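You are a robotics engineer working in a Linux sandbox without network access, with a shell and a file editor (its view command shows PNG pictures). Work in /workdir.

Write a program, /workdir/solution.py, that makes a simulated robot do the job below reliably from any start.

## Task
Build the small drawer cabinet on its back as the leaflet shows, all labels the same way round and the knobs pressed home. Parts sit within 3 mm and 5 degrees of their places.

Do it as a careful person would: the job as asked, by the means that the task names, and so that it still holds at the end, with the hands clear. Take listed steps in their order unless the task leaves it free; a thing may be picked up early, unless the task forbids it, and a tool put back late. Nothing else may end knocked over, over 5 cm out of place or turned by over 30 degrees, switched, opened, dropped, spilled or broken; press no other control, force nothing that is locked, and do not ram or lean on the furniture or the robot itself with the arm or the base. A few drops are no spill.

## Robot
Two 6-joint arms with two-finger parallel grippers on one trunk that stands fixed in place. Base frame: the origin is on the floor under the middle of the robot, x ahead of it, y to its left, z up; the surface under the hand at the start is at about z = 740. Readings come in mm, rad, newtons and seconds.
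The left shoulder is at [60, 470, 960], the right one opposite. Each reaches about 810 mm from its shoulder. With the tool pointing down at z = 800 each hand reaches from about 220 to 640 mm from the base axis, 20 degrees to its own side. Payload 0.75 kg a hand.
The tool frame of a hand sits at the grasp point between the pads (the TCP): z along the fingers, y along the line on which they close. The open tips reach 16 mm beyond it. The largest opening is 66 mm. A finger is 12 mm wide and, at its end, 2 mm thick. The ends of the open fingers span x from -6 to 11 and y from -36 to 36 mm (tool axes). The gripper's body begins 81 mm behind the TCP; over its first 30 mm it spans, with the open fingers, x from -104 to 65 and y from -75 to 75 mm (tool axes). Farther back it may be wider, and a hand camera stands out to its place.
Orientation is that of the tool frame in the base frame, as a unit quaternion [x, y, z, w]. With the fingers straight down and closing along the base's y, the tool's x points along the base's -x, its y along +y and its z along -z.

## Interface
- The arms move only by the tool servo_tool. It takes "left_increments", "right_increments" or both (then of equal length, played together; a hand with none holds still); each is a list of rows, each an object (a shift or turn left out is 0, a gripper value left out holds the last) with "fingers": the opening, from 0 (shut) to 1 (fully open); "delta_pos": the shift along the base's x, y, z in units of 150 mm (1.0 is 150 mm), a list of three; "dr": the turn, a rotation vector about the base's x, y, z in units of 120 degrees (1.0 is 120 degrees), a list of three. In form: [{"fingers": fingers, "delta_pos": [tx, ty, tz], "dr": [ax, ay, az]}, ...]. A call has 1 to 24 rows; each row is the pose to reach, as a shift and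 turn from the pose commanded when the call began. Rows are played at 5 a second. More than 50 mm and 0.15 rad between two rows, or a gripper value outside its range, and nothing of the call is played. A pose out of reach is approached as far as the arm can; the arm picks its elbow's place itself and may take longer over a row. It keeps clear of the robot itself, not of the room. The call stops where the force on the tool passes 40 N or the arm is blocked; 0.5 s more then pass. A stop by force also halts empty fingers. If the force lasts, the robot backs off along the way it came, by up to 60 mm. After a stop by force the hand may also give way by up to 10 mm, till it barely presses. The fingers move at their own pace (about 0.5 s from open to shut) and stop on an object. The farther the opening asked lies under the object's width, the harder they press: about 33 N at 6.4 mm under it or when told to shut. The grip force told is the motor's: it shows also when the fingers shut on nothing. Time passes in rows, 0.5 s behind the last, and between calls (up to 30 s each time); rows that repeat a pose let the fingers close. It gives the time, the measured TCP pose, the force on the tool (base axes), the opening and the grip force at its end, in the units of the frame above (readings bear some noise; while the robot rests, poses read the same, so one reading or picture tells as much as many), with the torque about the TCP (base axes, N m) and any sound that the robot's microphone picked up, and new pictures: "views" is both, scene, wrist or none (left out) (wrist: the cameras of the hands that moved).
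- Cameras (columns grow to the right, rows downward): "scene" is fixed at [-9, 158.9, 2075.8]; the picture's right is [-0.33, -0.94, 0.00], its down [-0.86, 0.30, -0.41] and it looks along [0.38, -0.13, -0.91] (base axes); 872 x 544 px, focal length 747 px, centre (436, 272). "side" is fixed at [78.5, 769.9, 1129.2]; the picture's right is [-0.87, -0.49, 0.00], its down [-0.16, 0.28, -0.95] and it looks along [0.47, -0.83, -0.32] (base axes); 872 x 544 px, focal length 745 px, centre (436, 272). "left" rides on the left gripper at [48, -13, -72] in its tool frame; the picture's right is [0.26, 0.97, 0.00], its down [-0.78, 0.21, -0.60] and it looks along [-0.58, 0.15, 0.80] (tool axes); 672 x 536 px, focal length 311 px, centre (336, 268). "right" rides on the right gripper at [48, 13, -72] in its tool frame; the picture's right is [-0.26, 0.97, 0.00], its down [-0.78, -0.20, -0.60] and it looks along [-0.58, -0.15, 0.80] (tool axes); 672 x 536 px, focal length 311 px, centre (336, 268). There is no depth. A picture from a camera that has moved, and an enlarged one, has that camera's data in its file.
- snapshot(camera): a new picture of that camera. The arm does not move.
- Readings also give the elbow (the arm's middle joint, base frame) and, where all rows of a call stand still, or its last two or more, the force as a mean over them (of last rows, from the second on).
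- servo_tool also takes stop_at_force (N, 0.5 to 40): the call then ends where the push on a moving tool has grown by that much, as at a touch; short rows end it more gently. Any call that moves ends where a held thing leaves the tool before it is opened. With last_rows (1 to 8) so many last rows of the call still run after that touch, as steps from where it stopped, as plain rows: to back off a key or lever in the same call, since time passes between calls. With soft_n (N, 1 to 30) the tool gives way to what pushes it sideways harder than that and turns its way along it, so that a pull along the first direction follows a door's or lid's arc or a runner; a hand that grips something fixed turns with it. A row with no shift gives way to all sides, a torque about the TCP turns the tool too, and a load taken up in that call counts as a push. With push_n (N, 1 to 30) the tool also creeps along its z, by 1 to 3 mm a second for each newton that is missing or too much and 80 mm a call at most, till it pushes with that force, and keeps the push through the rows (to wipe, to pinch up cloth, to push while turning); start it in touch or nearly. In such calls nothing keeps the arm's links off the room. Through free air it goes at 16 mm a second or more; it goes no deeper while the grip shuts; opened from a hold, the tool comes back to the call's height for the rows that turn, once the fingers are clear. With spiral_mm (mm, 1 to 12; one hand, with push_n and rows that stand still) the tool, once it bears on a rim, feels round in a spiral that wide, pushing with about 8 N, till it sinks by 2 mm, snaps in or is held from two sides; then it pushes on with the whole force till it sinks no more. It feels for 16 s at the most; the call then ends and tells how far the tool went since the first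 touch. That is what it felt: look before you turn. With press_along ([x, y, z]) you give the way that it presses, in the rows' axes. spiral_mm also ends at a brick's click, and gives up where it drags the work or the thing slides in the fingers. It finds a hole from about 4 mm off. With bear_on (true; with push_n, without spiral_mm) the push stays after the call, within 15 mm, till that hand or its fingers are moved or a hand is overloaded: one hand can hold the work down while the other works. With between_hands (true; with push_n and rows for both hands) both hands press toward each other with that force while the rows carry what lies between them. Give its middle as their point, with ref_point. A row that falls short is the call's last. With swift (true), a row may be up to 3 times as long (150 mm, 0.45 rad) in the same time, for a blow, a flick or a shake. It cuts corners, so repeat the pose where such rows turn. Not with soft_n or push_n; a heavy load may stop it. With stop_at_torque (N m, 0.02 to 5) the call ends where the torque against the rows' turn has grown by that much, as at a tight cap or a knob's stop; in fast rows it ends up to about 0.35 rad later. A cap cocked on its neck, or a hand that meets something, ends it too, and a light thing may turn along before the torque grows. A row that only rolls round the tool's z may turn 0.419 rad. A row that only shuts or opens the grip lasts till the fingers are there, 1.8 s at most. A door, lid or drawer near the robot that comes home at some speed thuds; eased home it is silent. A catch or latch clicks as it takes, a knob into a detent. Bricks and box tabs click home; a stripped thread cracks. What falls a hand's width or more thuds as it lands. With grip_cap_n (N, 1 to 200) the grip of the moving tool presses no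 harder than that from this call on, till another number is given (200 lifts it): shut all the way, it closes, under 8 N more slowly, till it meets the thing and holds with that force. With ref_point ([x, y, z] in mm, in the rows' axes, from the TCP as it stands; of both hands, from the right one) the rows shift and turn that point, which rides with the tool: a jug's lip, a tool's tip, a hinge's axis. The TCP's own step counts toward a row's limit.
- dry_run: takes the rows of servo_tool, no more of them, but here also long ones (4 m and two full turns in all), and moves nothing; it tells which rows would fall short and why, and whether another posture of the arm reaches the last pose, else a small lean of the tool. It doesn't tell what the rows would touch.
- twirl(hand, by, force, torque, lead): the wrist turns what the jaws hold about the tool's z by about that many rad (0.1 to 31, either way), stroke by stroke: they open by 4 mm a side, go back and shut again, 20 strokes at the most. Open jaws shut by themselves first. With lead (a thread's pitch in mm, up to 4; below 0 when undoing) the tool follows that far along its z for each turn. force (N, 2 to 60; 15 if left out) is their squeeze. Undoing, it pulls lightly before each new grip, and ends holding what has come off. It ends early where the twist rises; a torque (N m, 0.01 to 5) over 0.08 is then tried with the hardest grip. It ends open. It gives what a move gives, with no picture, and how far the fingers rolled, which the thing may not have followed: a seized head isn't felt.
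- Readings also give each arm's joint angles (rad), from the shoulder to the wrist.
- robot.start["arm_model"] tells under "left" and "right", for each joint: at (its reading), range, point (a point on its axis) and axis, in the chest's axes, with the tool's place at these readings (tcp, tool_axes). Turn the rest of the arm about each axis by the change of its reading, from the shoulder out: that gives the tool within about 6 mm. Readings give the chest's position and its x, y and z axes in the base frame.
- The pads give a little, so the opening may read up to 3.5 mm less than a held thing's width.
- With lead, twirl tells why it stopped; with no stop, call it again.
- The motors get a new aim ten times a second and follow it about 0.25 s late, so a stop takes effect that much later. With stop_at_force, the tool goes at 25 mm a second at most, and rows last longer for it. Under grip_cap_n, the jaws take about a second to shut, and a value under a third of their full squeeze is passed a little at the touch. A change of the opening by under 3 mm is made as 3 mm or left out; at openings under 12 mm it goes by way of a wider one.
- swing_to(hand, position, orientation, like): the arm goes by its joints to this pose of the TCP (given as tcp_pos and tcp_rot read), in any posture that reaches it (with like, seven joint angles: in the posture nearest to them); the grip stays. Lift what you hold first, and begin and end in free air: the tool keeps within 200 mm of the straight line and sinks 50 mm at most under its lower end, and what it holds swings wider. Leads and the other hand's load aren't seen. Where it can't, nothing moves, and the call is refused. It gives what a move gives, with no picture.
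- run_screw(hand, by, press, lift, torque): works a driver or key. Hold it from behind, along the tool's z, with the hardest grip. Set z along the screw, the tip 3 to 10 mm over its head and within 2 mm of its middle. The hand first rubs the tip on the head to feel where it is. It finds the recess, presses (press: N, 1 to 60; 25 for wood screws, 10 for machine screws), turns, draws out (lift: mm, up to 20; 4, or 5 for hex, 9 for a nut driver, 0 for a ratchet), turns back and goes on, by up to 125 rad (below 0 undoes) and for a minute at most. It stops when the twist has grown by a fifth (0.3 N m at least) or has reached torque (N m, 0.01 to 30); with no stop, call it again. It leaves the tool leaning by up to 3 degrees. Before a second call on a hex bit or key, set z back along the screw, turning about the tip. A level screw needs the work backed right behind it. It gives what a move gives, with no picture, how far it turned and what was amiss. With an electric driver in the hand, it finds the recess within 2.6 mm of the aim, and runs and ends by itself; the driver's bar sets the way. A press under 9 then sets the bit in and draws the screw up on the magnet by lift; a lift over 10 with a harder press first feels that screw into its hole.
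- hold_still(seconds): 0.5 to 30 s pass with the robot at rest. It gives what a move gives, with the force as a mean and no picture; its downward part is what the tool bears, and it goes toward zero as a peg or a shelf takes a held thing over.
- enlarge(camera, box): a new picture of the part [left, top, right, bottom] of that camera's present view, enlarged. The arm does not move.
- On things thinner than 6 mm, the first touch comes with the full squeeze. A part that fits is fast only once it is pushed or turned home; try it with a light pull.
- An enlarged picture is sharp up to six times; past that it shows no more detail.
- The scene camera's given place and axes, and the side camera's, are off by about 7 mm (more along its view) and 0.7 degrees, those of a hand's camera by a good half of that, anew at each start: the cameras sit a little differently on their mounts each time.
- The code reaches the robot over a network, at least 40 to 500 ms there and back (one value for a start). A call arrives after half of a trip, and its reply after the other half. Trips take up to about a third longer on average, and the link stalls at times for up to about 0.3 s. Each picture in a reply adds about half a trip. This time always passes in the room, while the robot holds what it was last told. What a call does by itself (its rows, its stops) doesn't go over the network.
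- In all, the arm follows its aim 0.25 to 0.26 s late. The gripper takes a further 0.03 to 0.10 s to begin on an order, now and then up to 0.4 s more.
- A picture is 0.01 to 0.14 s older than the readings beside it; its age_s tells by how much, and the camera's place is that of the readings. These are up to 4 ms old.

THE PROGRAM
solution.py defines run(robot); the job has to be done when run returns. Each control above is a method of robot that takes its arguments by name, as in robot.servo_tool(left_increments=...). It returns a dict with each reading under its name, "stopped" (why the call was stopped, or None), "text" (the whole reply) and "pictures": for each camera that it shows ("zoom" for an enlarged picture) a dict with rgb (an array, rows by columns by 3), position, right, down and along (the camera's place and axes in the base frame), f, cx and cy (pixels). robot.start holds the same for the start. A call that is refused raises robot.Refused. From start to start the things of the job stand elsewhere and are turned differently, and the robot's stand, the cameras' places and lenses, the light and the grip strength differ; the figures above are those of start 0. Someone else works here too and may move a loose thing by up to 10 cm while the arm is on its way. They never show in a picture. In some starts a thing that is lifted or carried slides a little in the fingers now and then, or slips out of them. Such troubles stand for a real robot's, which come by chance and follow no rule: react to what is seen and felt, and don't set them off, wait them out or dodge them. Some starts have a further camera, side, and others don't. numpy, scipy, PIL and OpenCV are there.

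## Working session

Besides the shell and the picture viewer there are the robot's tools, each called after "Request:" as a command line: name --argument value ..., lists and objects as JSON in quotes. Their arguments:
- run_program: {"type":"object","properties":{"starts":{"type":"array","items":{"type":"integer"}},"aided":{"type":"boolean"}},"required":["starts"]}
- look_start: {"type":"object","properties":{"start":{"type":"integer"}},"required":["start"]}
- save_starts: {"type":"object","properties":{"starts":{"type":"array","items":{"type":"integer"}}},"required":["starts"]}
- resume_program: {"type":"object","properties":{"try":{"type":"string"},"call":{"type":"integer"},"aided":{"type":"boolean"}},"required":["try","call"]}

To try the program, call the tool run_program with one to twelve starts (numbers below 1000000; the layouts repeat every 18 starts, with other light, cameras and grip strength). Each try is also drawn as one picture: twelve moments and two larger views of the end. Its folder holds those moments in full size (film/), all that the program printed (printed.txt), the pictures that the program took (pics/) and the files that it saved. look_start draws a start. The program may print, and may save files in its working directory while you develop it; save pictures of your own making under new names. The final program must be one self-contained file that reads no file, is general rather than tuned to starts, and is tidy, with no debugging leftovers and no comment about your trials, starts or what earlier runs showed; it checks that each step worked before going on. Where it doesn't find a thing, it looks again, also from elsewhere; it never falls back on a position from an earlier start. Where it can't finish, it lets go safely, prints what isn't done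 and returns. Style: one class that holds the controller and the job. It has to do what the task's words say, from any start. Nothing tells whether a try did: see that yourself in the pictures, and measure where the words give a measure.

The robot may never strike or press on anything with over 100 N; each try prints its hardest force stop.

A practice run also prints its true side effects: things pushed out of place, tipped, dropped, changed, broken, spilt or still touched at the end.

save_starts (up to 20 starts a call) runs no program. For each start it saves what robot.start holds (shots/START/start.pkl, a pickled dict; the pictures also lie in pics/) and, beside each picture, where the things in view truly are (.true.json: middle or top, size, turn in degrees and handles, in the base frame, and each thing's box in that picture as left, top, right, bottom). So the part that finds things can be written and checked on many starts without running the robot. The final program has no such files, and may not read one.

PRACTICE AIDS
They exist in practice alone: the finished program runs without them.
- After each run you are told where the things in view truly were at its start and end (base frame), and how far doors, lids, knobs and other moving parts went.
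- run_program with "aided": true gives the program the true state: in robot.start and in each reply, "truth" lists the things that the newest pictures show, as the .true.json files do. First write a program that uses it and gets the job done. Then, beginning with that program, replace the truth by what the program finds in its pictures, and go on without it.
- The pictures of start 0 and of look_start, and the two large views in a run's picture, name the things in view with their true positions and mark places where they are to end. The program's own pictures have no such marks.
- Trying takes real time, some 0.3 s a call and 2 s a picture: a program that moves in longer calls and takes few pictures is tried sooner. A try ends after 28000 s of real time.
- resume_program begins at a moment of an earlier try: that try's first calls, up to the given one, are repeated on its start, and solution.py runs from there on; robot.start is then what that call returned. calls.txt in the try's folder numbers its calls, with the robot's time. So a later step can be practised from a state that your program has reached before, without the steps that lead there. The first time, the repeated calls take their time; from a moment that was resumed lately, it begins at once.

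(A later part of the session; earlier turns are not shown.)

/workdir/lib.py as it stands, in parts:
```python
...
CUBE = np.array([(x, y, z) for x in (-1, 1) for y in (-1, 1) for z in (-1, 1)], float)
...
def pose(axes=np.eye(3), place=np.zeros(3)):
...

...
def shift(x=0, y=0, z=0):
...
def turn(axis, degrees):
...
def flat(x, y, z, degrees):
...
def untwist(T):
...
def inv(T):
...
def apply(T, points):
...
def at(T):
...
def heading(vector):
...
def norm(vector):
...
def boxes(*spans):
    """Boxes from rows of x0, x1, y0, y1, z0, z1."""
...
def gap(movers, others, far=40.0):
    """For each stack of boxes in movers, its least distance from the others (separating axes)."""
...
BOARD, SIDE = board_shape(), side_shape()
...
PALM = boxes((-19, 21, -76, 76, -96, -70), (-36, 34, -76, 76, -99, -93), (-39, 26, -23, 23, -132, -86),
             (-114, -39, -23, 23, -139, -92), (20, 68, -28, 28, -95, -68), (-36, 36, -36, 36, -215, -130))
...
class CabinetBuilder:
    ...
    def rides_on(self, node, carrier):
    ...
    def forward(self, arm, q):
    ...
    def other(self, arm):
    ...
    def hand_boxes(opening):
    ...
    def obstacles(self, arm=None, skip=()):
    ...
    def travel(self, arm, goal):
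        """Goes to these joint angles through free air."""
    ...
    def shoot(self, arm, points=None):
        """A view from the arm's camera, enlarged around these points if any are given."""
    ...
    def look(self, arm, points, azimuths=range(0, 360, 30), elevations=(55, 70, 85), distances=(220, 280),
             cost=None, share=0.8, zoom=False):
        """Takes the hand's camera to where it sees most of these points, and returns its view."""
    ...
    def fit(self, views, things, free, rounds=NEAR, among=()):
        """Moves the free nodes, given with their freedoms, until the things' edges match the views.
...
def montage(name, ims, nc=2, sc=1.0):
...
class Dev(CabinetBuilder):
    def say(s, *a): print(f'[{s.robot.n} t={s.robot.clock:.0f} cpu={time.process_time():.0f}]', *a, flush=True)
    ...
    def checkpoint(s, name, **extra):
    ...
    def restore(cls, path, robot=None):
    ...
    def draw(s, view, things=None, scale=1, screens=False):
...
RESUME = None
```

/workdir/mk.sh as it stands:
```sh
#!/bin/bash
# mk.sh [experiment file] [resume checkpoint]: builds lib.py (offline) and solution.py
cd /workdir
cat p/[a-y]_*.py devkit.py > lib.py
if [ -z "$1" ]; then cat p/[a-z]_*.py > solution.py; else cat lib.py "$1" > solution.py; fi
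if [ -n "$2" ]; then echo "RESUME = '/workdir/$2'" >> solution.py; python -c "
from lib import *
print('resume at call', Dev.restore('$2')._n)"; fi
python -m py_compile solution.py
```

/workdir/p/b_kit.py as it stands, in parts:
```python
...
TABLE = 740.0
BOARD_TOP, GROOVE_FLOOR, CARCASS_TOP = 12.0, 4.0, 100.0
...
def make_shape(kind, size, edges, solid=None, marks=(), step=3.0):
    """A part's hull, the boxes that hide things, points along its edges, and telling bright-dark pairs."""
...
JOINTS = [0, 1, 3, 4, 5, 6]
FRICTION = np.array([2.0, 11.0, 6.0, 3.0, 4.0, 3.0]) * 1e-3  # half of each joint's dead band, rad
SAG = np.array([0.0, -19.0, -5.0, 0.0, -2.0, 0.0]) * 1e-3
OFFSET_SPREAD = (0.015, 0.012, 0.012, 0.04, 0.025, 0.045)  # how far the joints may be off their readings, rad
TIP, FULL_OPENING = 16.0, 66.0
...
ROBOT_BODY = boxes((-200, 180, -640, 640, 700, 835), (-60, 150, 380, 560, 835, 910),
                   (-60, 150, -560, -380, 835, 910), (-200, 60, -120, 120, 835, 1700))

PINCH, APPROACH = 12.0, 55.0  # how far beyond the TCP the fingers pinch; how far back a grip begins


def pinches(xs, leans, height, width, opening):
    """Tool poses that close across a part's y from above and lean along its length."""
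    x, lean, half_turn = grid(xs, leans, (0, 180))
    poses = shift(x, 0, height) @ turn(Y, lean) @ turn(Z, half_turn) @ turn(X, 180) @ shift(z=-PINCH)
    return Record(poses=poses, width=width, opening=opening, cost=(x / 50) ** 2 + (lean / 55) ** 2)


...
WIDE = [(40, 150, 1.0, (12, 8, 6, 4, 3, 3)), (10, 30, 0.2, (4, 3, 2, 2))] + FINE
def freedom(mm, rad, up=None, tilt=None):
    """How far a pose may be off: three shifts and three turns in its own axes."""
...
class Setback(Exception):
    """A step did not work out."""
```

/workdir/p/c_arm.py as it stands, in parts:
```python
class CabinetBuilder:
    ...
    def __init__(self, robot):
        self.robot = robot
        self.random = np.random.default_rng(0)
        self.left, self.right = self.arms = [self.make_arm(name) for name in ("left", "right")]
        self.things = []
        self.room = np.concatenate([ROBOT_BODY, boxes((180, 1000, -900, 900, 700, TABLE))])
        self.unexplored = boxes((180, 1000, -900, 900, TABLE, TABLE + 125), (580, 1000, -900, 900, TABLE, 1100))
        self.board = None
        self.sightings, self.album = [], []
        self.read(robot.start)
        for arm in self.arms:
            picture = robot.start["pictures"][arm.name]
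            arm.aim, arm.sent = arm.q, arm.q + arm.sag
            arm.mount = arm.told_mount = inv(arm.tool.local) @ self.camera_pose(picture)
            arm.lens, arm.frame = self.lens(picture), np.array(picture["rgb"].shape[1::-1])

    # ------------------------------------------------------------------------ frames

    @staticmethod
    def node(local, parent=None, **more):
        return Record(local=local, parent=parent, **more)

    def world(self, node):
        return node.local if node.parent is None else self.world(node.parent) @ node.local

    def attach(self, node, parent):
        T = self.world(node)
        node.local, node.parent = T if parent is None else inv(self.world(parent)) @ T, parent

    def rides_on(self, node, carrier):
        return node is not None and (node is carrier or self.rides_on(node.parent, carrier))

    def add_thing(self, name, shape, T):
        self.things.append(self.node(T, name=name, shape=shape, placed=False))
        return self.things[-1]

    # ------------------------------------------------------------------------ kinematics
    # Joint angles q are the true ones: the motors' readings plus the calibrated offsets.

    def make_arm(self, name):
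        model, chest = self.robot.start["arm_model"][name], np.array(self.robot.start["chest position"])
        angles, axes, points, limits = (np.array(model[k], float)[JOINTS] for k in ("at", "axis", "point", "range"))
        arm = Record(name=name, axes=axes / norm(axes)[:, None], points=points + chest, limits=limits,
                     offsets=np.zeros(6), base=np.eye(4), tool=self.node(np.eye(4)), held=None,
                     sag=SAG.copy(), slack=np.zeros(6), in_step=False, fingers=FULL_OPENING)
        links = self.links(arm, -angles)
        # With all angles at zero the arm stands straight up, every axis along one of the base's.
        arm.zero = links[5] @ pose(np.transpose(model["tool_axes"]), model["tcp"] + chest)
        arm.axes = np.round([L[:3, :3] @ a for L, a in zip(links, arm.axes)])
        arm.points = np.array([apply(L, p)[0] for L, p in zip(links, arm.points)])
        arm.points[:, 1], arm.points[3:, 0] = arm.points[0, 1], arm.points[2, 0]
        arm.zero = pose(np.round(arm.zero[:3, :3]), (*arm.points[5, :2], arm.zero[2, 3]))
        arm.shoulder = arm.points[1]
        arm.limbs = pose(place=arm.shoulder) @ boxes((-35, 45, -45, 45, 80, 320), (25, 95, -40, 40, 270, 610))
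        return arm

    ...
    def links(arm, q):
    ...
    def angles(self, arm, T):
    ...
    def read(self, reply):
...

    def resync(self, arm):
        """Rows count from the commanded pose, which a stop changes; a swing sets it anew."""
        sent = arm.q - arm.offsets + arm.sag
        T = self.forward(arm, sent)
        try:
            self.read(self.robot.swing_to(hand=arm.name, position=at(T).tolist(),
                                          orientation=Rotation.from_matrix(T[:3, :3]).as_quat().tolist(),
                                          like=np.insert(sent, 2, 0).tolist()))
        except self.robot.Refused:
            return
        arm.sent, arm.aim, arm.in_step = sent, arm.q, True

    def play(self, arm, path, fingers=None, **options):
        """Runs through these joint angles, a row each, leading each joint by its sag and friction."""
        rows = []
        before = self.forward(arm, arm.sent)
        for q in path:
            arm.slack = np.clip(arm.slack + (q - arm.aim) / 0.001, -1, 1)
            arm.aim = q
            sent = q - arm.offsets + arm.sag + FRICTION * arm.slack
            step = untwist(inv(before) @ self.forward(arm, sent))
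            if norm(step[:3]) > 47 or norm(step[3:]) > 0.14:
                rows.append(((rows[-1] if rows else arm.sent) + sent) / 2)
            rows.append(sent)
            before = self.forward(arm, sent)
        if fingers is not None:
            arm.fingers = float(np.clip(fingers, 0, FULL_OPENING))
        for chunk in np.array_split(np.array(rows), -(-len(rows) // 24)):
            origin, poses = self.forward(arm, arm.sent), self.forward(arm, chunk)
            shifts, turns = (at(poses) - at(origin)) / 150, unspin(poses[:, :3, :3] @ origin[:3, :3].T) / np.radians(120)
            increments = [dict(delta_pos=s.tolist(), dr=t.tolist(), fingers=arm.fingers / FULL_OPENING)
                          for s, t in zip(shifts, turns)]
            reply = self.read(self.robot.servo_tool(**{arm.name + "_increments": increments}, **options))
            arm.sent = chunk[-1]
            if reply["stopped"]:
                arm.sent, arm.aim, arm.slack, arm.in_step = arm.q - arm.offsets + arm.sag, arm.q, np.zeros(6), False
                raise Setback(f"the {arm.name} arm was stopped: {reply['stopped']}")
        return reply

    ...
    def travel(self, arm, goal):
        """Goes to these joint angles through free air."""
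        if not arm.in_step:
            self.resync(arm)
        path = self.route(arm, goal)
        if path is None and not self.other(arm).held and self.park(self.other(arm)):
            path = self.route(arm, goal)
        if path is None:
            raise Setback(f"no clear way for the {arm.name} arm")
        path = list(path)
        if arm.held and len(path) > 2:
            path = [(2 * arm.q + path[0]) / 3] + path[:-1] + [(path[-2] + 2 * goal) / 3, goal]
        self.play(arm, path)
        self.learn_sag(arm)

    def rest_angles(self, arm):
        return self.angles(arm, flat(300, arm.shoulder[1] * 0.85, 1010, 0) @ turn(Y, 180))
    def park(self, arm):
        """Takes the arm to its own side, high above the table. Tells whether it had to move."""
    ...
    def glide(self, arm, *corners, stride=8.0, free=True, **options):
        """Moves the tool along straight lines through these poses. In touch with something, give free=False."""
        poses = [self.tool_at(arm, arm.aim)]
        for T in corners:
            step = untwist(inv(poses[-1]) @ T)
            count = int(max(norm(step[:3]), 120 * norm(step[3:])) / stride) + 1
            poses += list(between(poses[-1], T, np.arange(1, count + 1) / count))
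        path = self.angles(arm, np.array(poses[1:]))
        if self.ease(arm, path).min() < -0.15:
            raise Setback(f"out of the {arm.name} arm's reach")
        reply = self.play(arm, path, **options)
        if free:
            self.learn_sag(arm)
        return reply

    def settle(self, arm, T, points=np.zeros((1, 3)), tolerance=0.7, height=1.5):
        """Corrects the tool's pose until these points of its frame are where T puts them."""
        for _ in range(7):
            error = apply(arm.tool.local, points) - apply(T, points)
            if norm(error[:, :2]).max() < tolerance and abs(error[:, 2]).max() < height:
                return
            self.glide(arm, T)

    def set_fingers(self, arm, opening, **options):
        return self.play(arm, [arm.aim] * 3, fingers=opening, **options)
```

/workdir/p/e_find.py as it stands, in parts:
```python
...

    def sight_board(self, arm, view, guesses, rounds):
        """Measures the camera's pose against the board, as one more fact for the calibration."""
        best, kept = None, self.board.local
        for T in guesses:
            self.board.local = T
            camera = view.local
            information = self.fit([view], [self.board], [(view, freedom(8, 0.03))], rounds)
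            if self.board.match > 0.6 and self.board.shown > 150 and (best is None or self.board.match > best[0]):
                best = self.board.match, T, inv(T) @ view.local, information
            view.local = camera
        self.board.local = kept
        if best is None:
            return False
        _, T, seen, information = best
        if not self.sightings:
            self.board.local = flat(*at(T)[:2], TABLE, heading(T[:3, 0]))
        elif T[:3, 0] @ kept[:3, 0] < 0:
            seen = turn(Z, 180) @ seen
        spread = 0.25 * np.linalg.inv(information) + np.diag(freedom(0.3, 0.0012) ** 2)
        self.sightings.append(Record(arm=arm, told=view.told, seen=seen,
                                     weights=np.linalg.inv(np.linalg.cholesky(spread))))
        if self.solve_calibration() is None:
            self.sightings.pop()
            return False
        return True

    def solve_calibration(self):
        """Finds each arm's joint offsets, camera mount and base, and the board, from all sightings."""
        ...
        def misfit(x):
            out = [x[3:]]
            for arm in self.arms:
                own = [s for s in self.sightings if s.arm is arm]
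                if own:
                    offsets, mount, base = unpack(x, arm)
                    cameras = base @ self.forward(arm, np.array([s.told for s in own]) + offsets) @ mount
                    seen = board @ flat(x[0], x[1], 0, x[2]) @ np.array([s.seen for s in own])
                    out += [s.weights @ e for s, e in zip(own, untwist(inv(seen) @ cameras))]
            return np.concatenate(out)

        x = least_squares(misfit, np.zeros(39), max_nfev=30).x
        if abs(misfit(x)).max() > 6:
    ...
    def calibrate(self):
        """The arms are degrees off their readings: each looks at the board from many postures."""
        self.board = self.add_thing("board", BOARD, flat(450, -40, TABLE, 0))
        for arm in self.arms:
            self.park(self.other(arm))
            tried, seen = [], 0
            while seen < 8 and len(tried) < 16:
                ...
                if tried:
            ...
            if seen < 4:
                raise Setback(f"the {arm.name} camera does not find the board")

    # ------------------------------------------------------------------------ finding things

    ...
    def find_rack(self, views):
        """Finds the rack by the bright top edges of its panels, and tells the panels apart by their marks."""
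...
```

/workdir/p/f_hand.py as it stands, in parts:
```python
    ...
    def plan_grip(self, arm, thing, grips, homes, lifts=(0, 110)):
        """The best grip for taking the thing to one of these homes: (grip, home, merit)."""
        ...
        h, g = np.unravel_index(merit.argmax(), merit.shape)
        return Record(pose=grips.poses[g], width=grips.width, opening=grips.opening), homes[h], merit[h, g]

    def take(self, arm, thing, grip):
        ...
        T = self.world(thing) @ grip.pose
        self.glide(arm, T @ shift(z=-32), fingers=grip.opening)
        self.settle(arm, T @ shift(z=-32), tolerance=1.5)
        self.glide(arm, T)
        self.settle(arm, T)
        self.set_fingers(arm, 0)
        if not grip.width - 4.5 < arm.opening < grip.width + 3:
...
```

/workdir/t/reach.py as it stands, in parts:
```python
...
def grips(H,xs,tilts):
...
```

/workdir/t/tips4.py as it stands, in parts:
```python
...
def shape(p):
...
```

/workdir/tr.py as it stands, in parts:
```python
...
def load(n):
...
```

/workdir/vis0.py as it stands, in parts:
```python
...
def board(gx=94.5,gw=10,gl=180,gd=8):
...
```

```bash
cd /workdir && cat > t/fr.py <<'EOF'
import sys; sys.path.insert(0,'/workdir')
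from lib import *
np.set_printoptions(precision=1)
for n in (3,7,11):
    R=pickle.load(open(f'runs/019_start{n}/fr.pkl','rb'))
    for b in range(6):
        rows=R[b*22:(b+1)*22]; S=np.array([r[2] for r in rows])*1e3; Q=np.array([r[3] for r in rows])*1e3
        out=[]
        for j in range(6):
            def sim(x):
                sag,F,soft=x; q=Q[0,j]+sag; o=[]
                for s in S[1:,j]:
                    q=np.clip(q+soft*(s-q),s-F,s+F); o.append(q-sag)
                return np.array(o)-Q[1:,j]
            best=min((least_squares(sim,[(S-Q)[:,j].mean(),F0,0.1],bounds=([-99,0,0],[99,40,1])) for F0 in (3,8,14)),key=lambda r:r.cost)
            out.append((*best.x,best.fun.std()))
        out=np.array(out); print(n,rows[0][0][0],b%3,'sag',out[:,0],'F',out[:,1],'soft',out[:,2],'rms',out[:,3])
EOF
OMP_NUM_THREADS=1 python t/fr.py
```

```text
3 l 0 sag [  0.2 -18.3  -4.9   1.1  -0.5  -0.6] F [ 3.6 13.9  7.1  5.3  1.   2.6] soft [0.6 0.2 0.1 0.8 0.7 0.6] rms [1.6 1.5 2.1 1.9 3.1 2.1]
3 l 1 sag [  0.1 -22.   -9.2   0.4  -2.2   1. ] F [ 2.3 16.3  5.1  5.2  2.3  4.6] soft [0.  0.1 0.3 0.8 0.1 0.8] rms [1.3 1.9 5.3 2.5 4.4 3.9]
3 l 2 sag [  0.8 -11.3  -5.7  -0.1  -1.2   2. ] F [3.3 9.  7.8 1.7 9.2 1.2] soft [0.3 0.1 0.1 0.7 0.7 0. ] rms [1.8 1.9 1.1 2.2 2.6 3.6]
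3 r 0 sag [ -0.  -18.   -6.6   0.   -1.1  -0. ] F [ 2.3 11.4  7.2  2.8  5.9  2.8] soft [0.4 0.1 0.3 0.7 0.7 0.4] rms [1.2 0.7 2.5 1.7 3.  2.1]
3 r 1 sag [  0.1 -22.6  -8.2   1.   -2.1  -0.2] F [ 2.9 15.  11.8  2.9  3.5  6.3] soft [0.5 0.1 0.6 0.3 0.1 0.8] rms [1.1 1.8 3.5 2.5 3.8 1.9]
3 r 2 sag [  0.8 -13.3  -5.9  -0.   -0.1   1. ] F [3.5 9.3 8.4 1.8 4.8 1.9] soft [0.5 0.1 0.4 0.6 0.7 0.8] rms [1.4 1.9 2.7 2.1 2.6 3. ]
7 l 0 sag [ -0.2 -17.3  -7.2   0.8  -0.9  -0.6] F [ 2.5 13.5  5.8  5.6  3.5 28. ] soft [0.3 0.1 0.  0.7 0.5 0.7] rms [2.  2.4 2.6 2.5 2.8 2.9]
7 l 1 sag [  0.5 -21.7  -9.9   1.3  -1.1  -0.1] F [ 2.2 15.   7.4  2.3  2.   7.3] soft [0.8 0.1 0.7 0.8 0.1 0.9] rms [1.3 1.8 3.2 3.  5.3 4. ]
7 l 2 sag [ -0.1 -12.9  -7.7   1.5   0.1  -0.4] F [ 2.2 10.7  7.5  3.2  4.6  7.7] soft [0.6 0.4 0.4 0.6 0.6 0.9] rms [1.3 2.2 2.  1.8 2.3 3. ]
7 r 0 sag [ -0.7 -17.6  -9.5  -1.1   0.7  -1.1] F [ 1.4 13.2  4.8  2.3  9.2  2.4] soft [0.5 0.2 0.4 0.2 0.8 0.3] rms [1.9 2.  2.4 2.6 3.  2.6]
7 r 1 sag [ -1.  -20.5 -11.8   1.2   1.   -2. ] F [ 2.  16.2  3.7  4.5  1.8  2.3] soft [0.4 0.  0.7 0.6 0.8 0.3] rms [1.2 1.7 2.3 2.2 2.8 3.5]
7 r 2 sag [ -1.1 -11.5  -9.4   0.2   0.5  -1.7] F [2.5 9.8 5.4 1.9 4.2 3.9] soft [0.3 0.2 0.2 0.  0.6 0.5] rms [2.1 2.8 2.8 2.1 2.9 3.3]
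11 l 0 sag [ -0.1 -18.1  -7.    0.9   0.4   0.6] F [ 2.6 14.5  5.7  7.   2.6  2.2] soft [0.3 0.1 0.2 0.8 0.5 0.7] rms [1.2 2.  2.1 1.8 2.8 1.9]
11 l 1 sag [ -0.4 -22.   -8.8   1.4  -1.4  -0.1] F [ 2.5 16.   5.9  3.9  3.2  3.5] soft [0.  0.1 0.2 0.7 0.1 0.8] rms [1.  1.6 3.4 2.9 3.4 3.4]
11 l 2 sag [  0.  -12.1  -7.6   0.5  -0.3   0.7] F [2.  9.9 7.  5.3 4.  1.9] soft [0.4 0.1 0.3 0.8 0.8 0.7] rms [1.6 1.3 1.5 2.3 2.2 3.3]
11 r 0 sag [ -0.  -18.4  -8.7   0.    1.   -0.2] F [ 3.3 13.8  6.   2.9  4.1  2.4] soft [0.3 0.  0.2 0.8 0.2 0.7] rms [1.2 1.  2.5 2.  3.2 2.9]
11 r 1 sag [  0.1 -22.9  -9.6   1.   -1.6  -0.7] F [ 3.2 16.4  7.1  2.8  2.7  1.3] soft [0.1 0.1 0.5 0.8 0.6 0.9] rms [1.  1.6 2.6 2.6 3.4 2.8]
11 r 2 sag [  0.1 -11.9  -7.7   1.3   0.5  -1.1] F [2.8 9.9 7.4 2.  4.4 3.3] soft [0.2 0.1 0.3 0.6 0.7 0.3] rms [0.8 1.8 1.3 2.6 1.3 3.9]
```

```bash
cd /workdir && cat > t/fr2.py <<'EOF'
import sys; sys.path.insert(0,'/workdir')
from lib import *
np.set_printoptions(precision=1)
d=Dev.restore('runs/016_start3/ck_rack.pkl')
R=pickle.load(open(f'runs/019_start3/fr.pkl','rb'))
for r in R[22:44]: print(r[1],(r[2]-R[22][2])*1e3,'lag',(r[2]-r[3])*1e3,'joint-tcp',(r[4]-r[3])*1e3)
for n in (3,7,11):
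    R=pickle.load(open(f'runs/019_start{n}/fr.pkl','rb'))
    for b in range(6):
        rows=R[b*22:(b+1)*22]; arm=d.left if b<3 else d.right
        S=np.array([r[2] for r in rows]); Q=np.array([r[3] for r in rows])
        def sim(x):
            sag,F=x[:6]*1e-3,x[6:]*1e-3; q=Q[0]+sag; o=[]
            for s in S[1:]:
                q=np.clip(q+.1*(s-q),s-F,s+F); o.append(q-sag)
            return np.array(o)
        def res(x): return np.r_[(at(d.forward(arm,sim(x)))-at(d.forward(arm,Q[1:]))).ravel(),(sim(x)-Q[1:]).ravel()*150]
        r=least_squares(res,np.r_[(S-Q).mean(0)*1e3,2,13,6,2,2,2]); E=(sim(r.x)-Q[1:])*1e3
        print(n,b,r.x,'pos rms',r.fun[:63].reshape(-1,3).std(0),'corr35 %.2f corr46 %.2f'%(np.corrcoef(E[:,2],E[:,4])[0,1],np.corrcoef(E[:,3],E[:,5])[0,1]))
EOF
OMP_NUM_THREADS=1 python t/fr2.py
```

```text
0 [0. 0. 0. 0. 0. 0.] lag [ 4.2 -8.4  2.2  1.9 -2.   6.6] joint-tcp [-0.   0.4 -0.6  1.7  2.6 -3. ]
1 [ -6.8 -16.5 -31.4  -8.7 -12.3 -25.1] lag [ -3.1 -24.7 -10.1   3.9  -7.8  -6.6] joint-tcp [-0.6  0.6 -2.4  1.3  2.1 -1. ]
2 [-11.2   0.6 -21.8   0.3  -2.3 -24.6] lag [-4.1 -7.9 -3.1  4.6  1.  -4.2] joint-tcp [-0.1  0.3 -2.1  0.1  0.9 -1.2]
3 [ -0.2 -22.4 -21.8   2.8 -15.1  -5.9] lag [  4.7 -31.2 -10.1  -0.2   1.7   7.3] joint-tcp [ 0.7 -0.  -0.1 -0.3  0.4  0.6]
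4 [-18.8 -22.9 -24.6   2.6  -6.6   1.8] lag [ -0.7 -30.6 -13.4  -0.5   0.6   4.1] joint-tcp [-0.1 -0.9 -0.6  1.6 -0.1 -0.3]
5 [ -8.3  -4.9 -11.9 -14.4  -6.4   0.7] lag [  3.8 -10.3 -14.6  -5.9   8.3   2.7] joint-tcp [ 0.9  1.3 -3.5 -0.7  3.3  1.4]
6 [-18.5  12.8  -1.4 -12.8   1.4 -17.2] lag [-2.7 -3.5 -6.3 -0.7  5.2  0.1] joint-tcp [ 1.6  1.4 -0.7 -1.1  1.4  0.7]
7 [-14.2 -16.3 -34.1  -8.5  12.  -20.2] lag [  2.1 -32.9  -7.5   2.6  -8.1  -2.1] joint-tcp [ 0.1  1.2 -1.3 -2.1  1.5  1.5]
8 [ -5.4 -19.9 -25.6   4.7 -18.6 -19.7] lag [  2.7 -34.6  -3.4   2.8  -3.7   1.5] joint-tcp [ 0.9  1.1 -5.6 -2.   5.5 -0.4]
9 [  0.7 -30.8   2.5  -4.9   6.7  -9.2] lag [  1.  -37.7   1.1   5.3  -0.3  -7. ] joint-tcp [ 0.2 -0.2  0.8 -1.  -0.4 -0.4]
10 [-14.6  -0.8 -33.6 -10.   -7.2 -14.1] lag [ -4.9 -11.3  -5.2   2.3 -14.   -2.6] joint-tcp [ 0.5  0.3  0.6 -1.  -0.2 -1.1]
11 [-20.3 -33.1 -10.1 -11.9   6.2 -10. ] lag [  0.2 -38.1   1.1  -4.   -0.2   6.1] joint-tcp [ 0.2  0.8 -2.6 -1.3  3.2 -0.5]
12 [ -2.7  -2.5  -8.3 -15.1   5.9 -21.3] lag [ 1.1 -7.2  1.8 -1.8 -5.  -1.8] joint-tcp [-0.4  1.1 -1.6 -0.9  2.7 -0.1]
13 [-21.5  11.3 -11.    0.5  -2.2  -9.8] lag [-2.7 -8.2 -4.5  4.9 -8.1  3.6] joint-tcp [-1.4  0.3 -1.2  0.2  1.7 -1.2]
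14 [-22.5 -35.3  -5.1  -6.  -14.    1.1] lag [ -2.4 -40.3  -2.2  -0.5  -0.1  -1.4] joint-tcp [-1.1  0.7 -1.8  1.3  0.5 -3.1]
15 [-19.6 -15.9 -28.5  -1.3 -10.3 -25.1] lag [  1.7 -20.9 -19.9   0.5   3.   -2.5] joint-tcp [ 0.2  0.8 -3.2 -0.4  3.9  1. ]
16 [-22.2 -36.  -26.4  -7.1  -4.7   1.3] lag [ -1.7 -40.5 -11.7  -1.3  -2.2  10.4] joint-tcp [-0.7  1.2 -0.2  1.6  0.1 -2.4]
17 [ -0.4   1.3  -5.3   2.7  10.9 -28.6] lag [ 1.7 -3.9 -9.   4.1  3.3 -2.9] joint-tcp [-0.1  0.6 -3.6  1.1  4.  -0.8]
18 [-20.5 -24.9 -30.7  -5.1 -10.8 -20.9] lag [ -1.5 -30.9 -24.6  -2.1  -1.2   5. ] joint-tcp [ 0.7 -0.3 -0.7 -1.2  2.3  0.3]
19 [-16.4 -40.6  -2.2  -3.5   0.3 -28.3] lag [  2.8 -33.8  -5.9  -1.9  -2.6   6.3] joint-tcp [ 1.1  1.5 -3.5 -2.6  3.7  2. ]
20 [-13.   -5.4 -27.9 -12.  -18.5 -26.7] lag [  1.7  -7.3 -16.8  -1.7  -6.9  -3.2] joint-tcp [ 0.5 -0.2 -0.7  1.1  0.2 -2. ]
21 [-18.1 -21.6 -14.4   4.   -9.  -28.7] lag [ -2.6 -24.2  -5.1   0.2   0.9   2.6] joint-tcp [-0.7 -0.8 -0.5  0.9  0.5 -2.3]
3 0 [  0.3 -18.6  -4.7   1.1  -0.5  -0.7   2.5  13.4   6.6   2.    1.7   2. ] pos rms [0.6 0.5 0.7] corr35 -0.67 corr46 -0.54
3 1 [  0.1 -21.9  -9.2   0.7  -2.3   1.    2.3  15.3   6.1   2.    2.7   2.2] pos rms [0.6 0.8 1.7] corr35 -0.78 corr46 -0.69
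3 2 [  0.9 -11.   -6.2  -0.1  -1.4   2.    2.9   9.2   7.4   1.7   3.4   1.2] pos rms [0.4 0.5 0.6] corr35 -0.74 corr46 -0.39
3 3 [ -0.1 -18.9  -6.1   0.   -1.7  -0.    2.2  11.9   6.5   1.9   2.6   2.7] pos rms [0.8 0.5 0.6] corr35 -0.46 corr46 0.02
3 4 [  0.2 -22.5  -8.3   1.1  -2.1  -0.5   2.4  14.6   6.4   2.1   1.9   2.5] pos rms [0.7 0.8 1. ] corr35 -0.65 corr46 -0.44
3 5 [  0.5 -13.3  -6.4   0.1  -0.9   1.2   2.3   9.7   7.6   1.3   3.6   1.8] pos rms [0.7 0.4 0.7] corr35 -0.72 corr46 -0.60
7 0 [ -0.2 -17.3  -7.4   0.7  -0.9  -0.6   2.3  13.2   5.8   2.5   3.7   1.7] pos rms [0.7 0.6 0.9] corr35 -0.43 corr46 -0.74
7 1 [  0.5 -21.5 -11.1 -45.4  -1.2  -0.1   1.5  14.8   5.6 -46.7   2.9   1.7] pos rms [0.8 0.7 1.2] corr35 -0.70 corr46 -0.68
7 2 [  0.2 -12.3  -7.1   1.6   0.1  -0.5   2.1   8.7   7.3   2.5   3.    1.2] pos rms [0.5 0.6 0.5] corr35 -0.64 corr46 -0.41
7 3 [ -0.7 -18.5  -9.5  -1.1   0.6  -1.1   1.8  13.6   4.    2.3   2.7   2.4] pos rms [0.8 0.6 1.2] corr35 -0.55 corr46 -0.63
7 4 [ -1.  -20.4 -11.4   1.2   1.   -2.    2.   16.7   3.6   3.8   1.    2.3] pos rms [0.7 0.6 1. ] corr35 -0.28 corr46 -0.62
7 5 [ -1.2 -11.4  -9.4   0.3   0.2  -2.2   2.4   9.8   5.4   1.8   3.4   3.8] pos rms [0.6 0.7 0.6] corr35 -0.60 corr46 -0.71
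11 0 [ -0.1 -18.2  -6.9   0.4   0.4   0.4   2.3  14.    5.7   3.3   1.8   1.6] pos rms [0.7 0.5 0.8] corr35 -0.28 corr46 -0.56
11 1 [ -0.4 -21.9  -8.9   1.5  -1.4  -0.    2.4  16.3   5.8   1.3   3.2   2.3] pos rms [0.6 0.4 0.9] corr35 -0.75 corr46 -0.38
11 2 [  0.  -12.1  -7.4   1.   -0.5   0.5   1.9   9.7   6.6   2.9   1.6   1.4] pos rms [0.5 0.4 0.4] corr35 -0.54 corr46 -0.67
11 3 [ -0.2 -18.9  -8.3   0.3   0.4  -0.2   3.   13.7   6.1   1.9   2.6   2. ] pos rms [0.5 0.6 0.7] corr35 -0.70 corr46 -0.46
11 4 [  0.1 -22.9  -9.    1.1  -1.7  -0.8   3.1  16.1   5.6   1.8   1.4   0.7] pos rms [0.5 0.6 0.8] corr35 -0.64 corr46 -0.61
11 5 [  0.  -11.9  -7.8   1.2   0.   -1.2   2.3   9.9   7.2   2.2   3.3   3.3] pos rms [0.5 0.5 0.5] corr35 0.04 corr46 -0.59
```

```bash
cd /workdir
python - <<'EOF'
s=open('/workdir/p/b_kit.py').read()
s=s.replace('''FRICTION = np.array([2.0, 11.0, 6.0, 3.0, 4.0, 3.0]) * 1e-3  # half of each joint's dead band, rad
SAG = np.array([0.0, -19.0, -5.0, 0.0, -2.0, 0.0]) * 1e-3
''','''# What each joint lags by (rad): a fixed part, and a part for each mm that the wrist is held out.
SAG = np.array([(0, 3.1, -8, 0, -1, 0), (0, -0.0475, 0, 0, 0, 0)]) * 1e-3
FRICTION = np.array([(2.2, 0, 5.8, 2, 2.4, 2), (0, 0.029, 0, 0, 0, 0)]) * 1e-3
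''')
s=s.replace('''PINCH, APPROACH''','''

def fingertip_shape():
    """The outline of the fully open fingertips, as a hand's camera sees it."""
    edges = []
    for mirror in (1, 1, 1), (1, -1, 1):
        a, b, c, d, e = np.array([(11.5, 42.85, 0), (8.26, 36, 16.1), (8.26, 32.8, 16.1), (-1.2, 32.8, 16.1),
                                  (-7.16, 34.45, 0)]) * mirror
        edges += [(a, b, X), (c, d, -Y * mirror), (d, e, -Y * mirror)]
    return make_shape("fingertips", (1, 1, 1), edges, step=1.0)


FINGERTIPS = fingertip_shape()
PINCH, APPROACH''')
s=s.replace("(-60, 150, -560, -380, 835, 910), (-200, 60, -120, 120, 835, 1700))\n\n\n\ndef","(-60, 150, -560, -380, 835, 910), (-200, 60, -120, 120, 835, 1700))\n\n\ndef")
s=s.replace("@ shift(z=-PINCH)","@ shift(-3.5, 0, -PINCH)")
open('/workdir/p/b_kit.py','w').write(s)

s=open('/workdir/p/c_arm.py').read()
s=s.replace("arm.aim, arm.sent = arm.q, arm.q + arm.sag","arm.aim, arm.sent = arm.q, self.order(arm, arm.q)")
s=s.replace("sag=SAG.copy()","sag=np.zeros(6)")
s=s.replace('''    def resync(self, arm):''','''    def order(self, arm, q):
        """What to tell the motors so that they come to these angles, against sag and friction."""
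        wrist = apply(self.links(arm, q)[2], arm.points[4])[0] - arm.shoulder
        load = np.array([1, norm(wrist[:2])])
        return q - arm.offsets + arm.sag + load @ SAG + load @ FRICTION * arm.slack

    def resync(self, arm):''')
s=s.replace("        sent = arm.q - arm.offsets + arm.sag\n","        sent = self.order(arm, arm.q)\n")
s=s.replace("sent = q - arm.offsets + arm.sag + FRICTION * arm.slack","sent = self.order(arm, q)")
s=s.replace("arm.sent, arm.aim, arm.slack, arm.in_step = arm.q - arm.offsets + arm.sag, arm.q, np.zeros(6), False","arm.sent, arm.aim, arm.slack, arm.in_step = arm.q - arm.offsets, arm.q, np.zeros(6), False")
s=s.replace('''    @staticmethod
    def learn_sag(arm):
        """In free air, what the joints lag by beyond their friction is sag."""
        arm.sag = np.clip(arm.sent + arm.offsets - arm.q - FRICTION * arm.slack, SAG - 0.05, SAG + 0.05)
        arm.aim = arm.q''','''    def learn_sag(self, arm):
        """In free air, what the joints lag by beyond the model is further sag."""
        arm.sag = np.clip(arm.sag + 0.6 * (arm.sent - self.order(arm, arm.q)), -0.02, 0.02)
        arm.aim = arm.q''')
s=s.replace('''        self.play(arm, path)
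        self.learn_sag(arm)

    def rest''','''        self.play(arm, path + [goal] * 2)
        self.learn_sag(arm)

    def rest''')
s=s.replace('''            self.play(arm, path)
            self.learn_sag(arm)
        return path is not None''','''            self.play(arm, path)
        return path is not None''')
s=s.replace("path = self.angles(arm, np.array(poses[1:]))","path = self.angles(arm, np.array(poses[1:] + poses[-1:]))")
old=s[s.index("    def settle("):s.index("    def set_fingers")]
s=s.replace(old,'''    def settle(self, arm, T, points=np.zeros((1, 3)), tolerance=0.8, height=1.5):
        """In free air, corrects the tool's pose until these points of its frame are where T puts them."""
        for k in range(6):
            error = apply(arm.tool.local, points) - apply(T, points)
            if norm(error[:, :2]).max() < tolerance + 0.1 * k and abs(error[:, 2]).max() < height:
                return
            if k > 1 and norm(error).max() > 4:
                arm.sag = np.zeros(6)
                raise Setback(f"something is in the {arm.name} hand's way")
            self.glide(arm, T)

''')
open('/workdir/p/c_arm.py','w').write(s)

s=open('/workdir/p/e_find.py').read()
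s=s.replace('''        spread = 0.25 * np.linalg.inv(information) + np.diag(freedom(0.3, 0.0012) ** 2)
        self.sightings.append(Record(arm=arm, told=view.told, seen=seen,
                                     weights=np.linalg.inv(np.linalg.cholesky(spread))))
''','''        self.sightings.append(Record(arm=arm, told=view.told, seen=seen, weights=self.weights(information)))
''')
s=s.replace('''    def sight_board(''','''    @staticmethod
    def weights(information):
        spread = 0.25 * np.linalg.inv(information) + np.diag(freedom(0.3, 0.0012) ** 2)
        return np.linalg.inv(np.linalg.cholesky(spread))

    def sight_fingertips(self, arm, views):
        """Measures the camera's pose against the open fingers, the only things that stay dark in all views."""
        view = self.node(arm.mount, lens=arm.lens, rgb=views[0].rgb, screens=np.zeros((0, 4, 4)),
                         smooth=np.percentile([v.smooth for v in views], 80, axis=0).astype(np.float32))
        tips = self.node(np.eye(4), shape=FINGERTIPS)
        information = self.fit([view], [tips], [(view, freedom(4, 0.008, 8))], WIDE)
        if tips.match > 0.6:
            arm.tips_sighting = Record(seen=view.local, weights=self.weights(information))
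            if self.solve_calibration() is None:
                arm.tips_sighting = None

    def sight_board(''')
s=s.replace('''                    out += [s.weights @ e for s, e in zip(own, untwist(inv(seen) @ cameras))]
''','''                    out += [s.weights @ e for s, e in zip(own, untwist(inv(seen) @ cameras))]
                    if arm.tips_sighting:
                        out.append(arm.tips_sighting.weights @ untwist(inv(arm.tips_sighting.seen) @ mount))
''')
s=s.replace('''                raise Setback(f"the {arm.name} camera does not find the board")
''','''                raise Setback(f"the {arm.name} camera does not find the board")
            self.sight_fingertips(arm, [view for owner, view in self.album if owner is arm])
''')
open('/workdir/p/e_find.py','w').write(s)
s=open('/workdir/p/c_arm.py').read()
s=s.replace("in_step=False, fingers=FULL_OPENING)","in_step=False, fingers=FULL_OPENING, tips_sighting=None)")
open('/workdir/p/c_arm.py','w').write(s)

s=open('/workdir/p/f_hand.py').read()
s=s.replace('''        self.glide(arm, T @ shift(z=-32), fingers=grip.opening)
        self.settle(arm, T @ shift(z=-32), tolerance=1.5)
        self.glide(arm, T)
        self.settle(arm, T)
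''','''        near = T @ shift(z=-grip.near)
        self.glide(arm, near, fingers=grip.opening)
        self.settle(arm, near, tolerance=grip.tolerance)
        self.glide(arm, T, stride=4, free=False)
        if norm(at(arm.tool.local) - at(T)) > 3:
            raise Setback(f"the fingers do not get round the {thing.name}")
''')
s=s.replace("return Record(pose=grips.poses[g], width=grips.width, opening=grips.opening), homes[h], merit[h, g]","return Record(**vars(grips), pose=grips.poses[g]), homes[h], merit[h, g]")
open('/workdir/p/f_hand.py','w').write(s)
s=open('/workdir/p/b_kit.py').read()
s=s.replace("def pinches(xs, leans, height, width, opening):","def pinches(xs, leans, height, width, opening, near=30, tolerance=1.5):")
s=s.replace("return Record(poses=poses, width=width, opening=opening, cost=(x / 50) ** 2 + (lean / 55) ** 2)","return Record(poses=poses, width=width, opening=opening, near=near, tolerance=tolerance,\n                  cost=(x / 70) ** 2 + (lean / 55) ** 2)")
open('/workdir/p/b_kit.py','w').write(s)
EOF
cat > x/e3.py <<'EOF'
def experiment(d):
    L,R=d.left,d.right
    if not RESUME:
        d.calibrate(); d.album=[]
        r=d.solve_calibration(); d.say('cal',len(d.sightings),abs(r).max(),at(d.board.local),[a.tips_sighting and untwist(inv(a.tips_sighting.seen)@a.mount) for a in d.arms],untwist(inv(L.told_mount)@L.mount))
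        d.park(d.right)
        pts=np.array([470,240,836])+CUBE[::2]*(100,120,0)
        V=[d.look(d.left,pts,elevations=(75,88),distances=(240,280),share=0.7)]
        q0=d.left.q
        V.append(d.look(d.left,pts,elevations=(65,75,88),distances=(240,280),share=0.7,cost=lambda qs,c:-np.minimum(abs(qs[:,5]-q0[5]),1.5)*2))
        d.say(d.find_rack(V))
        d.unexplored=boxes((570,1000,-230,330,TABLE,1100),(180,1000,-900,-150,TABLE,850))
        d.checkpoint('rack')
    if d.board.local[0,1]<0: d.board.local=d.board.local@turn(Z,180)
    B=d.board; goal=flat(335,5,TABLE,-103)
    g=pinches(range(-70,71,10),(-25,-15,0,15,25),BOARD_TOP-0.5,10.7,17.5,12,0.7); g.poses=flat(-105.2,0,0,90)@g.poses
    grip,home,merit=d.plan_grip(L,B,g,[goal],(0,30))
    d.say(at(grip.pose),grip.pose[:3,2],merit)
    v=d.take(L,B,grip); d.say('opening',L.opening,B.match)
    ims=[d.draw(v,[])]
    ims.append(d.shoot(L).rgb)
    d.glide(L,goal@grip.pose,stride=4,free=False)
    d.say('at',at(d.world(B)),heading(d.world(B)[:3,0]),d.robot.log[-1]['r']['left_contact_force'],L.opening)
    ims.append(d.shoot(L).rgb)
    d.set_fingers(L,16.5); d.attach(B,None); L.held=None
    d.glide(L,L.tool.local@shift(z=-60)); d.set_fingers(L,66)
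    w=d.shoot(L); B.local=flat(*at(B.local)[:2],TABLE,heading(B.local[:3,0]))
    d.fit([w],[B],[(B,freedom(10,.1,1,.003))],WIDE); d.say('seen',at(B.local),heading(B.local[:3,0]),B.match)
    ims.append(d.draw(w))
    montage('e2.png',ims)
    d.checkpoint('moved')
EOF
./mk.sh x/e3.py
```

```text
(no output)
```

Request:
run_program --starts '[3]' --aided true

```text
start 3: the program ran to its end; ended at 190 s after 71 calls; force stops 0; side effects: none; picture: runs/020_start3/film.png
truly, at the start (base frame, mm): grooved back board middle [396.0, 12.0, 746.0], turned -86.0 degrees; housed side panel middle [429.0, 348.0, 796.0], turned 3.0 degrees; housed side panel middle [437.0, 205.0, 796.0], turned 3.0 degrees; slotted panel middle [435.0, 241.0, 792.0], turned 3.0 degrees; short upright middle [431.0, 312.0, 792.0], turned 3.0 degrees; plain panel middle [427.0, 384.0, 792.0], turned 3.0 degrees; plain panel middle [433.0, 276.0, 792.0], turned 3.0 degrees; plain panel middle [439.0, 169.0, 792.0], turned 3.0 degrees; red drawer box middle [496.0, -295.0, 796.0], turned 0.0 degrees; yellow drawer box middle [356.0, -193.0, 796.0], turned -100.0 degrees; green drawer box middle [374.0, -295.0, 796.0], turned 0.0 degrees; blue drawer box middle [513.0, -227.0, 796.0], turned 179.0 degrees; wide drawer box middle [439.0, -411.0, 796.0], turned 137.0 degrees; wooden knob middle [282.0, -195.0, 758.0], turned 90.0 degrees; wooden knob middle [282.0, -245.0, 758.0], turned 90.0 degrees; wooden knob middle [282.0, -295.0, 758.0], turned 90.0 degrees
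truly, at the end (base frame, mm): grooved back board middle [346.0, 9.0, 746.0], turned -100.0 degrees; housed side panel middle [429.0, 348.0, 796.0], turned 3.0 degrees; housed side panel middle [437.0, 205.0, 796.0], turned 3.0 degrees; slotted panel middle [435.0, 241.0, 792.0], turned 3.0 degrees; short upright middle [431.0, 312.0, 792.0], turned 3.0 degrees; plain panel middle [427.0, 384.0, 792.0], turned 3.0 degrees; plain panel middle [433.0, 276.0, 792.0], turned 3.0 degrees; plain panel middle [439.0, 169.0, 792.0], turned 3.0 degrees; red drawer box middle [496.0, -295.0, 796.0], turned 0.0 degrees; yellow drawer box middle [356.0, -193.0, 796.0], turned -100.0 degrees; green drawer box middle [374.0, -295.0, 796.0], turned 0.0 degrees; blue drawer box middle [513.0, -227.0, 796.0], turned 179.0 degrees; wide drawer box middle [439.0, -411.0, 796.0], turned 137.0 degrees; wooden knob middle [282.0, -195.0, 758.0], turned 90.0 degrees; wooden knob middle [282.0, -245.0, 758.0], turned 90.0 degrees; wooden knob middle [282.0, -295.0, 758.0], turned 90.0 degrees
[51 t=146 cpu=5] cal 16 4.176992242731599 [395.81   9.08 740.  ] [array([-0.12,  0.13,  0.32, -0.  , -0.  , -0.  ]), array([ 0.06, -0.09,  0.1 , -0.  ,  0.  ,  0.  ])] [-0.75 -1.46 -6.58 -0.   -0.    0.  ]
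[58 t=169 cpu=6] True
[58 t=169 cpu=6] checkpoint rack
[58 t=169 cpu=6] [-105.2   -46.49   22.19] [ 0.    0.26 -0.97] 1.6427227036130718
[64 t=180 cpu=6] opening 10.4 1.0
[66 t=183 cpu=6] at [343.11   7.48 741.19] -100.91107989155583 [3.8, -6.4, -4.1] 10.4
[71 t=189 cpu=7] seen [345.83   6.6  740.03] -100.11152801291904 1.0
[71 t=189 cpu=7] checkpoint moved
```

```bash
cd /workdir
cat > p/f_hand.py <<'EOF'

    # ------------------------------------------------------------------------ taking hold

    def plan_grip(self, arm, thing, grips, ways, extra=0.0):
        """The best grip for taking the thing through one of these lists of poses: (grip, which list, merit)."""
        starts, ends = self.world(thing) @ grips.poses, np.asarray(ways)[:, None] @ grips.poses[:, None]
        qs = self.angles(arm, np.array([starts, starts @ shift(z=-APPROACH), shift(z=60) @ starts]))
        ease = np.minimum(self.ease(arm, qs).min(0), self.ease(arm, self.angles(arm, ends)).min(-1))
        merit = np.where(ease > 0, 2 * np.minimum(ease, 0.6) + 0.3 * ease - grips.cost, -np.inf) - np.c_[extra + np.zeros(len(ends))]
        hand, others = self.hand_boxes(grips.opening), self.obstacles(skip=[thing])
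        room = np.minimum(gap(starts[:, None] @ hand, others), gap(starts[:, None] @ PALM, self.world(thing) @ thing.shape.hull))
        merit += np.where(room > 1.5, 0.1 * np.minimum(room, 8), -np.inf)
        best = None, None, -np.inf
        for w, g in zip(*np.unravel_index(np.argsort(-merit, None)[:60], merit.shape)):
            if merit[w, g] > best[2]:
                room = gap(ends[w, g][:, None] @ hand, others).min()
                if room > 1.5 and merit[w, g] + 0.1 * min(room - 8, 0) > best[2]:
                    best = Record(**vars(grips), pose=grips.poses[g]), w, merit[w, g] + 0.1 * min(room - 8, 0)
        return best

    def take(self, arm, thing, grip):
        arm.fingers = FULL_OPENING
        self.travel(arm, self.angles(arm, self.world(thing) @ grip.pose @ shift(z=-APPROACH)))
        view = self.shoot(arm)
        self.fit([view], [thing], [(thing, freedom(3, 0.01, 2, 0.005))])
        if thing.match < 0.5:
            raise Setback(f"the {thing.name} is not where it was")
        T = self.world(thing) @ grip.pose
        near = T @ shift(z=-grip.near)
        self.glide(arm, near, fingers=grip.opening)
        self.settle(arm, near, tolerance=grip.tolerance)
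        self.glide(arm, T, stride=4, free=False)
        if norm(at(arm.tool.local) - at(T)) > 3:
            raise Setback(f"the fingers do not get round the {thing.name}")
        self.set_fingers(arm, 0)
        if not grip.width - 4.5 < arm.opening < grip.width + 3:
            raise Setback(f"the fingers missed the {thing.name}")
        arm.held, thing.parent, thing.local = thing, arm.tool, inv(grip.pose)
        return view

    def carry(self, arm, *poses, **options):
        """Moves the held thing along straight lines through these poses."""
        return self.glide(arm, *(T @ inv(arm.held.local) for T in poses), **options)

    def let_go(self, arm, opening, parent=None):
        thing = arm.held
        self.attach(thing, parent)
        arm.held = None
        self.set_fingers(arm, opening)
        self.glide(arm, arm.tool.local @ shift(z=-40))

    # ------------------------------------------------------------------------ fitting parts in

    @staticmethod
    def leaning(shape, signs, steps):
        """Poses of a part, counted from its place, that lead with one bottom corner.

        Each step gives how far the part dips toward that corner lengthwise and crosswise (degrees),
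        and the corner's shift outward, lengthwise and crosswise, and upward (mm).
        """
        (sx, sy), (pitch, roll, x, y, z) = signs, np.transpose(steps)
        corner = shift(*(shape.size[:2] / 2 * signs))
        return shift(sx * x, sy * y, z) @ corner @ turn(Y, sx * pitch) @ turn(X, -sy * roll) @ inv(corner)

    def watch(self, arm, target):
        """Both cameras measure the held thing against the cabinet."""
        thing, observer = arm.held, self.other(arm)
        cabinet = [t for t in self.things if self.rides_on(t, self.board)]
        outside = thing.shape.size / 2 + 1.5
        rim = np.array([(x, y, 0) for x in np.linspace(-1, 1, 7) for y in (-1, 1)]) * outside
        points = np.concatenate([apply(self.world(thing), np.concatenate([rim, rim + Z * 40])), apply(target, rim)])
        view = self.look(observer, points, elevations=(25, 35, 45), distances=(220, 260, 300), share=0.4,
                         cost=lambda qs, cameras: 0.2 * abs(qs - observer.q).sum(1))
        views = [view] * bool(view) + [self.shoot(arm)]
        self.fit(views, [thing] + cabinet, [(thing, freedom(3, 0.03)), (views[0], freedom(2, 0.006)),
                                            (self.board, freedom(2, 0.008, 1.5, 0.003))])
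        return views
EOF
cat > x/e4.py <<'EOF'
SIDE_STEPS=[(4,14,-5,-4,13),(4,14,-5,-4,4),(4,14,2.5,2.5,2.5),(4,0,2,1.5,0),(0,0,1.5,0,-2.5),(0,0,0,0,-3)]
SG=[(a,b) for a in (-1,1) for b in (-1,1)]
def rel(d,t,home): return untwist(inv(d.board.local@home)@d.world(t))*[1,1,1,57.3,57.3,57.3]
def experiment(d):
    L,R=d.left,d.right; ims=[]
    for side,s in ((d.panels[1],1),(d.panels[5],-1)):
        home=flat(s*95.5,0,4,s*90)
        ways=[d.leaning(SIDE,sg,SIDE_STEPS) for sg in SG]
        grip,w,merit=d.plan_grip(L,side,pinches(range(-40,41,10),range(-35,36,5),96-14,9,24),d.board.local@home@np.array(ways))
        d.say(at(grip.pose),grip.pose[:3,2],merit,SG[w]); way=ways[w]
        d.take(L,side,grip)
        d.glide(L,shift(z=60)@L.tool.local)
        d.travel(L,d.angles(L,shift(z=12)@d.board.local@home@way[0]@inv(side.local)))
        before=side.local; V=d.watch(L,d.board.local@home@shift(z=9))
        d.say('in hand',untwist(inv(before)@side.local)*[1,1,1,57,57,57],side.match,d.board.match)
        ims+=[d.draw(V[0])]
        P=d.board.local@home@way
        d.carry(L,P[0]); d.settle(L,P[0]@inv(side.local),apply(side.local,[(-89,0,0),(89,0,0)]))
        corner=np.r_[SIDE.size[:2]/2*SG[w],0]
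        for k in range(1,len(P)):
            r=d.carry(L,P[k],stride=2,free=False)
            d.say(k,rel(d,side,home),apply(inv(d.board.local@home)@d.world(side),corner)[0]-corner,r['left_contact_force'])
            if k in (2,3,5): ims.append(d.shoot(R,apply(d.board.local@home,[(-95,0,0),(95,0,0),(0,0,30)])).rgb)
        d.let_go(L,24,d.board); side.local=home
        v=d.shoot(R); d.fit([v],[side,d.board],[(side,freedom(2,.02)),(v,freedom(3,.01))]); d.say('placed',rel(d,side,home),side.match); side.local=home
    montage('e2.png',ims,4,0.7)
    d.checkpoint('sides')
EOF
./mk.sh x/e4.py runs/020_start3/ck_moved.pkl
```

```text
resume at call 71
```

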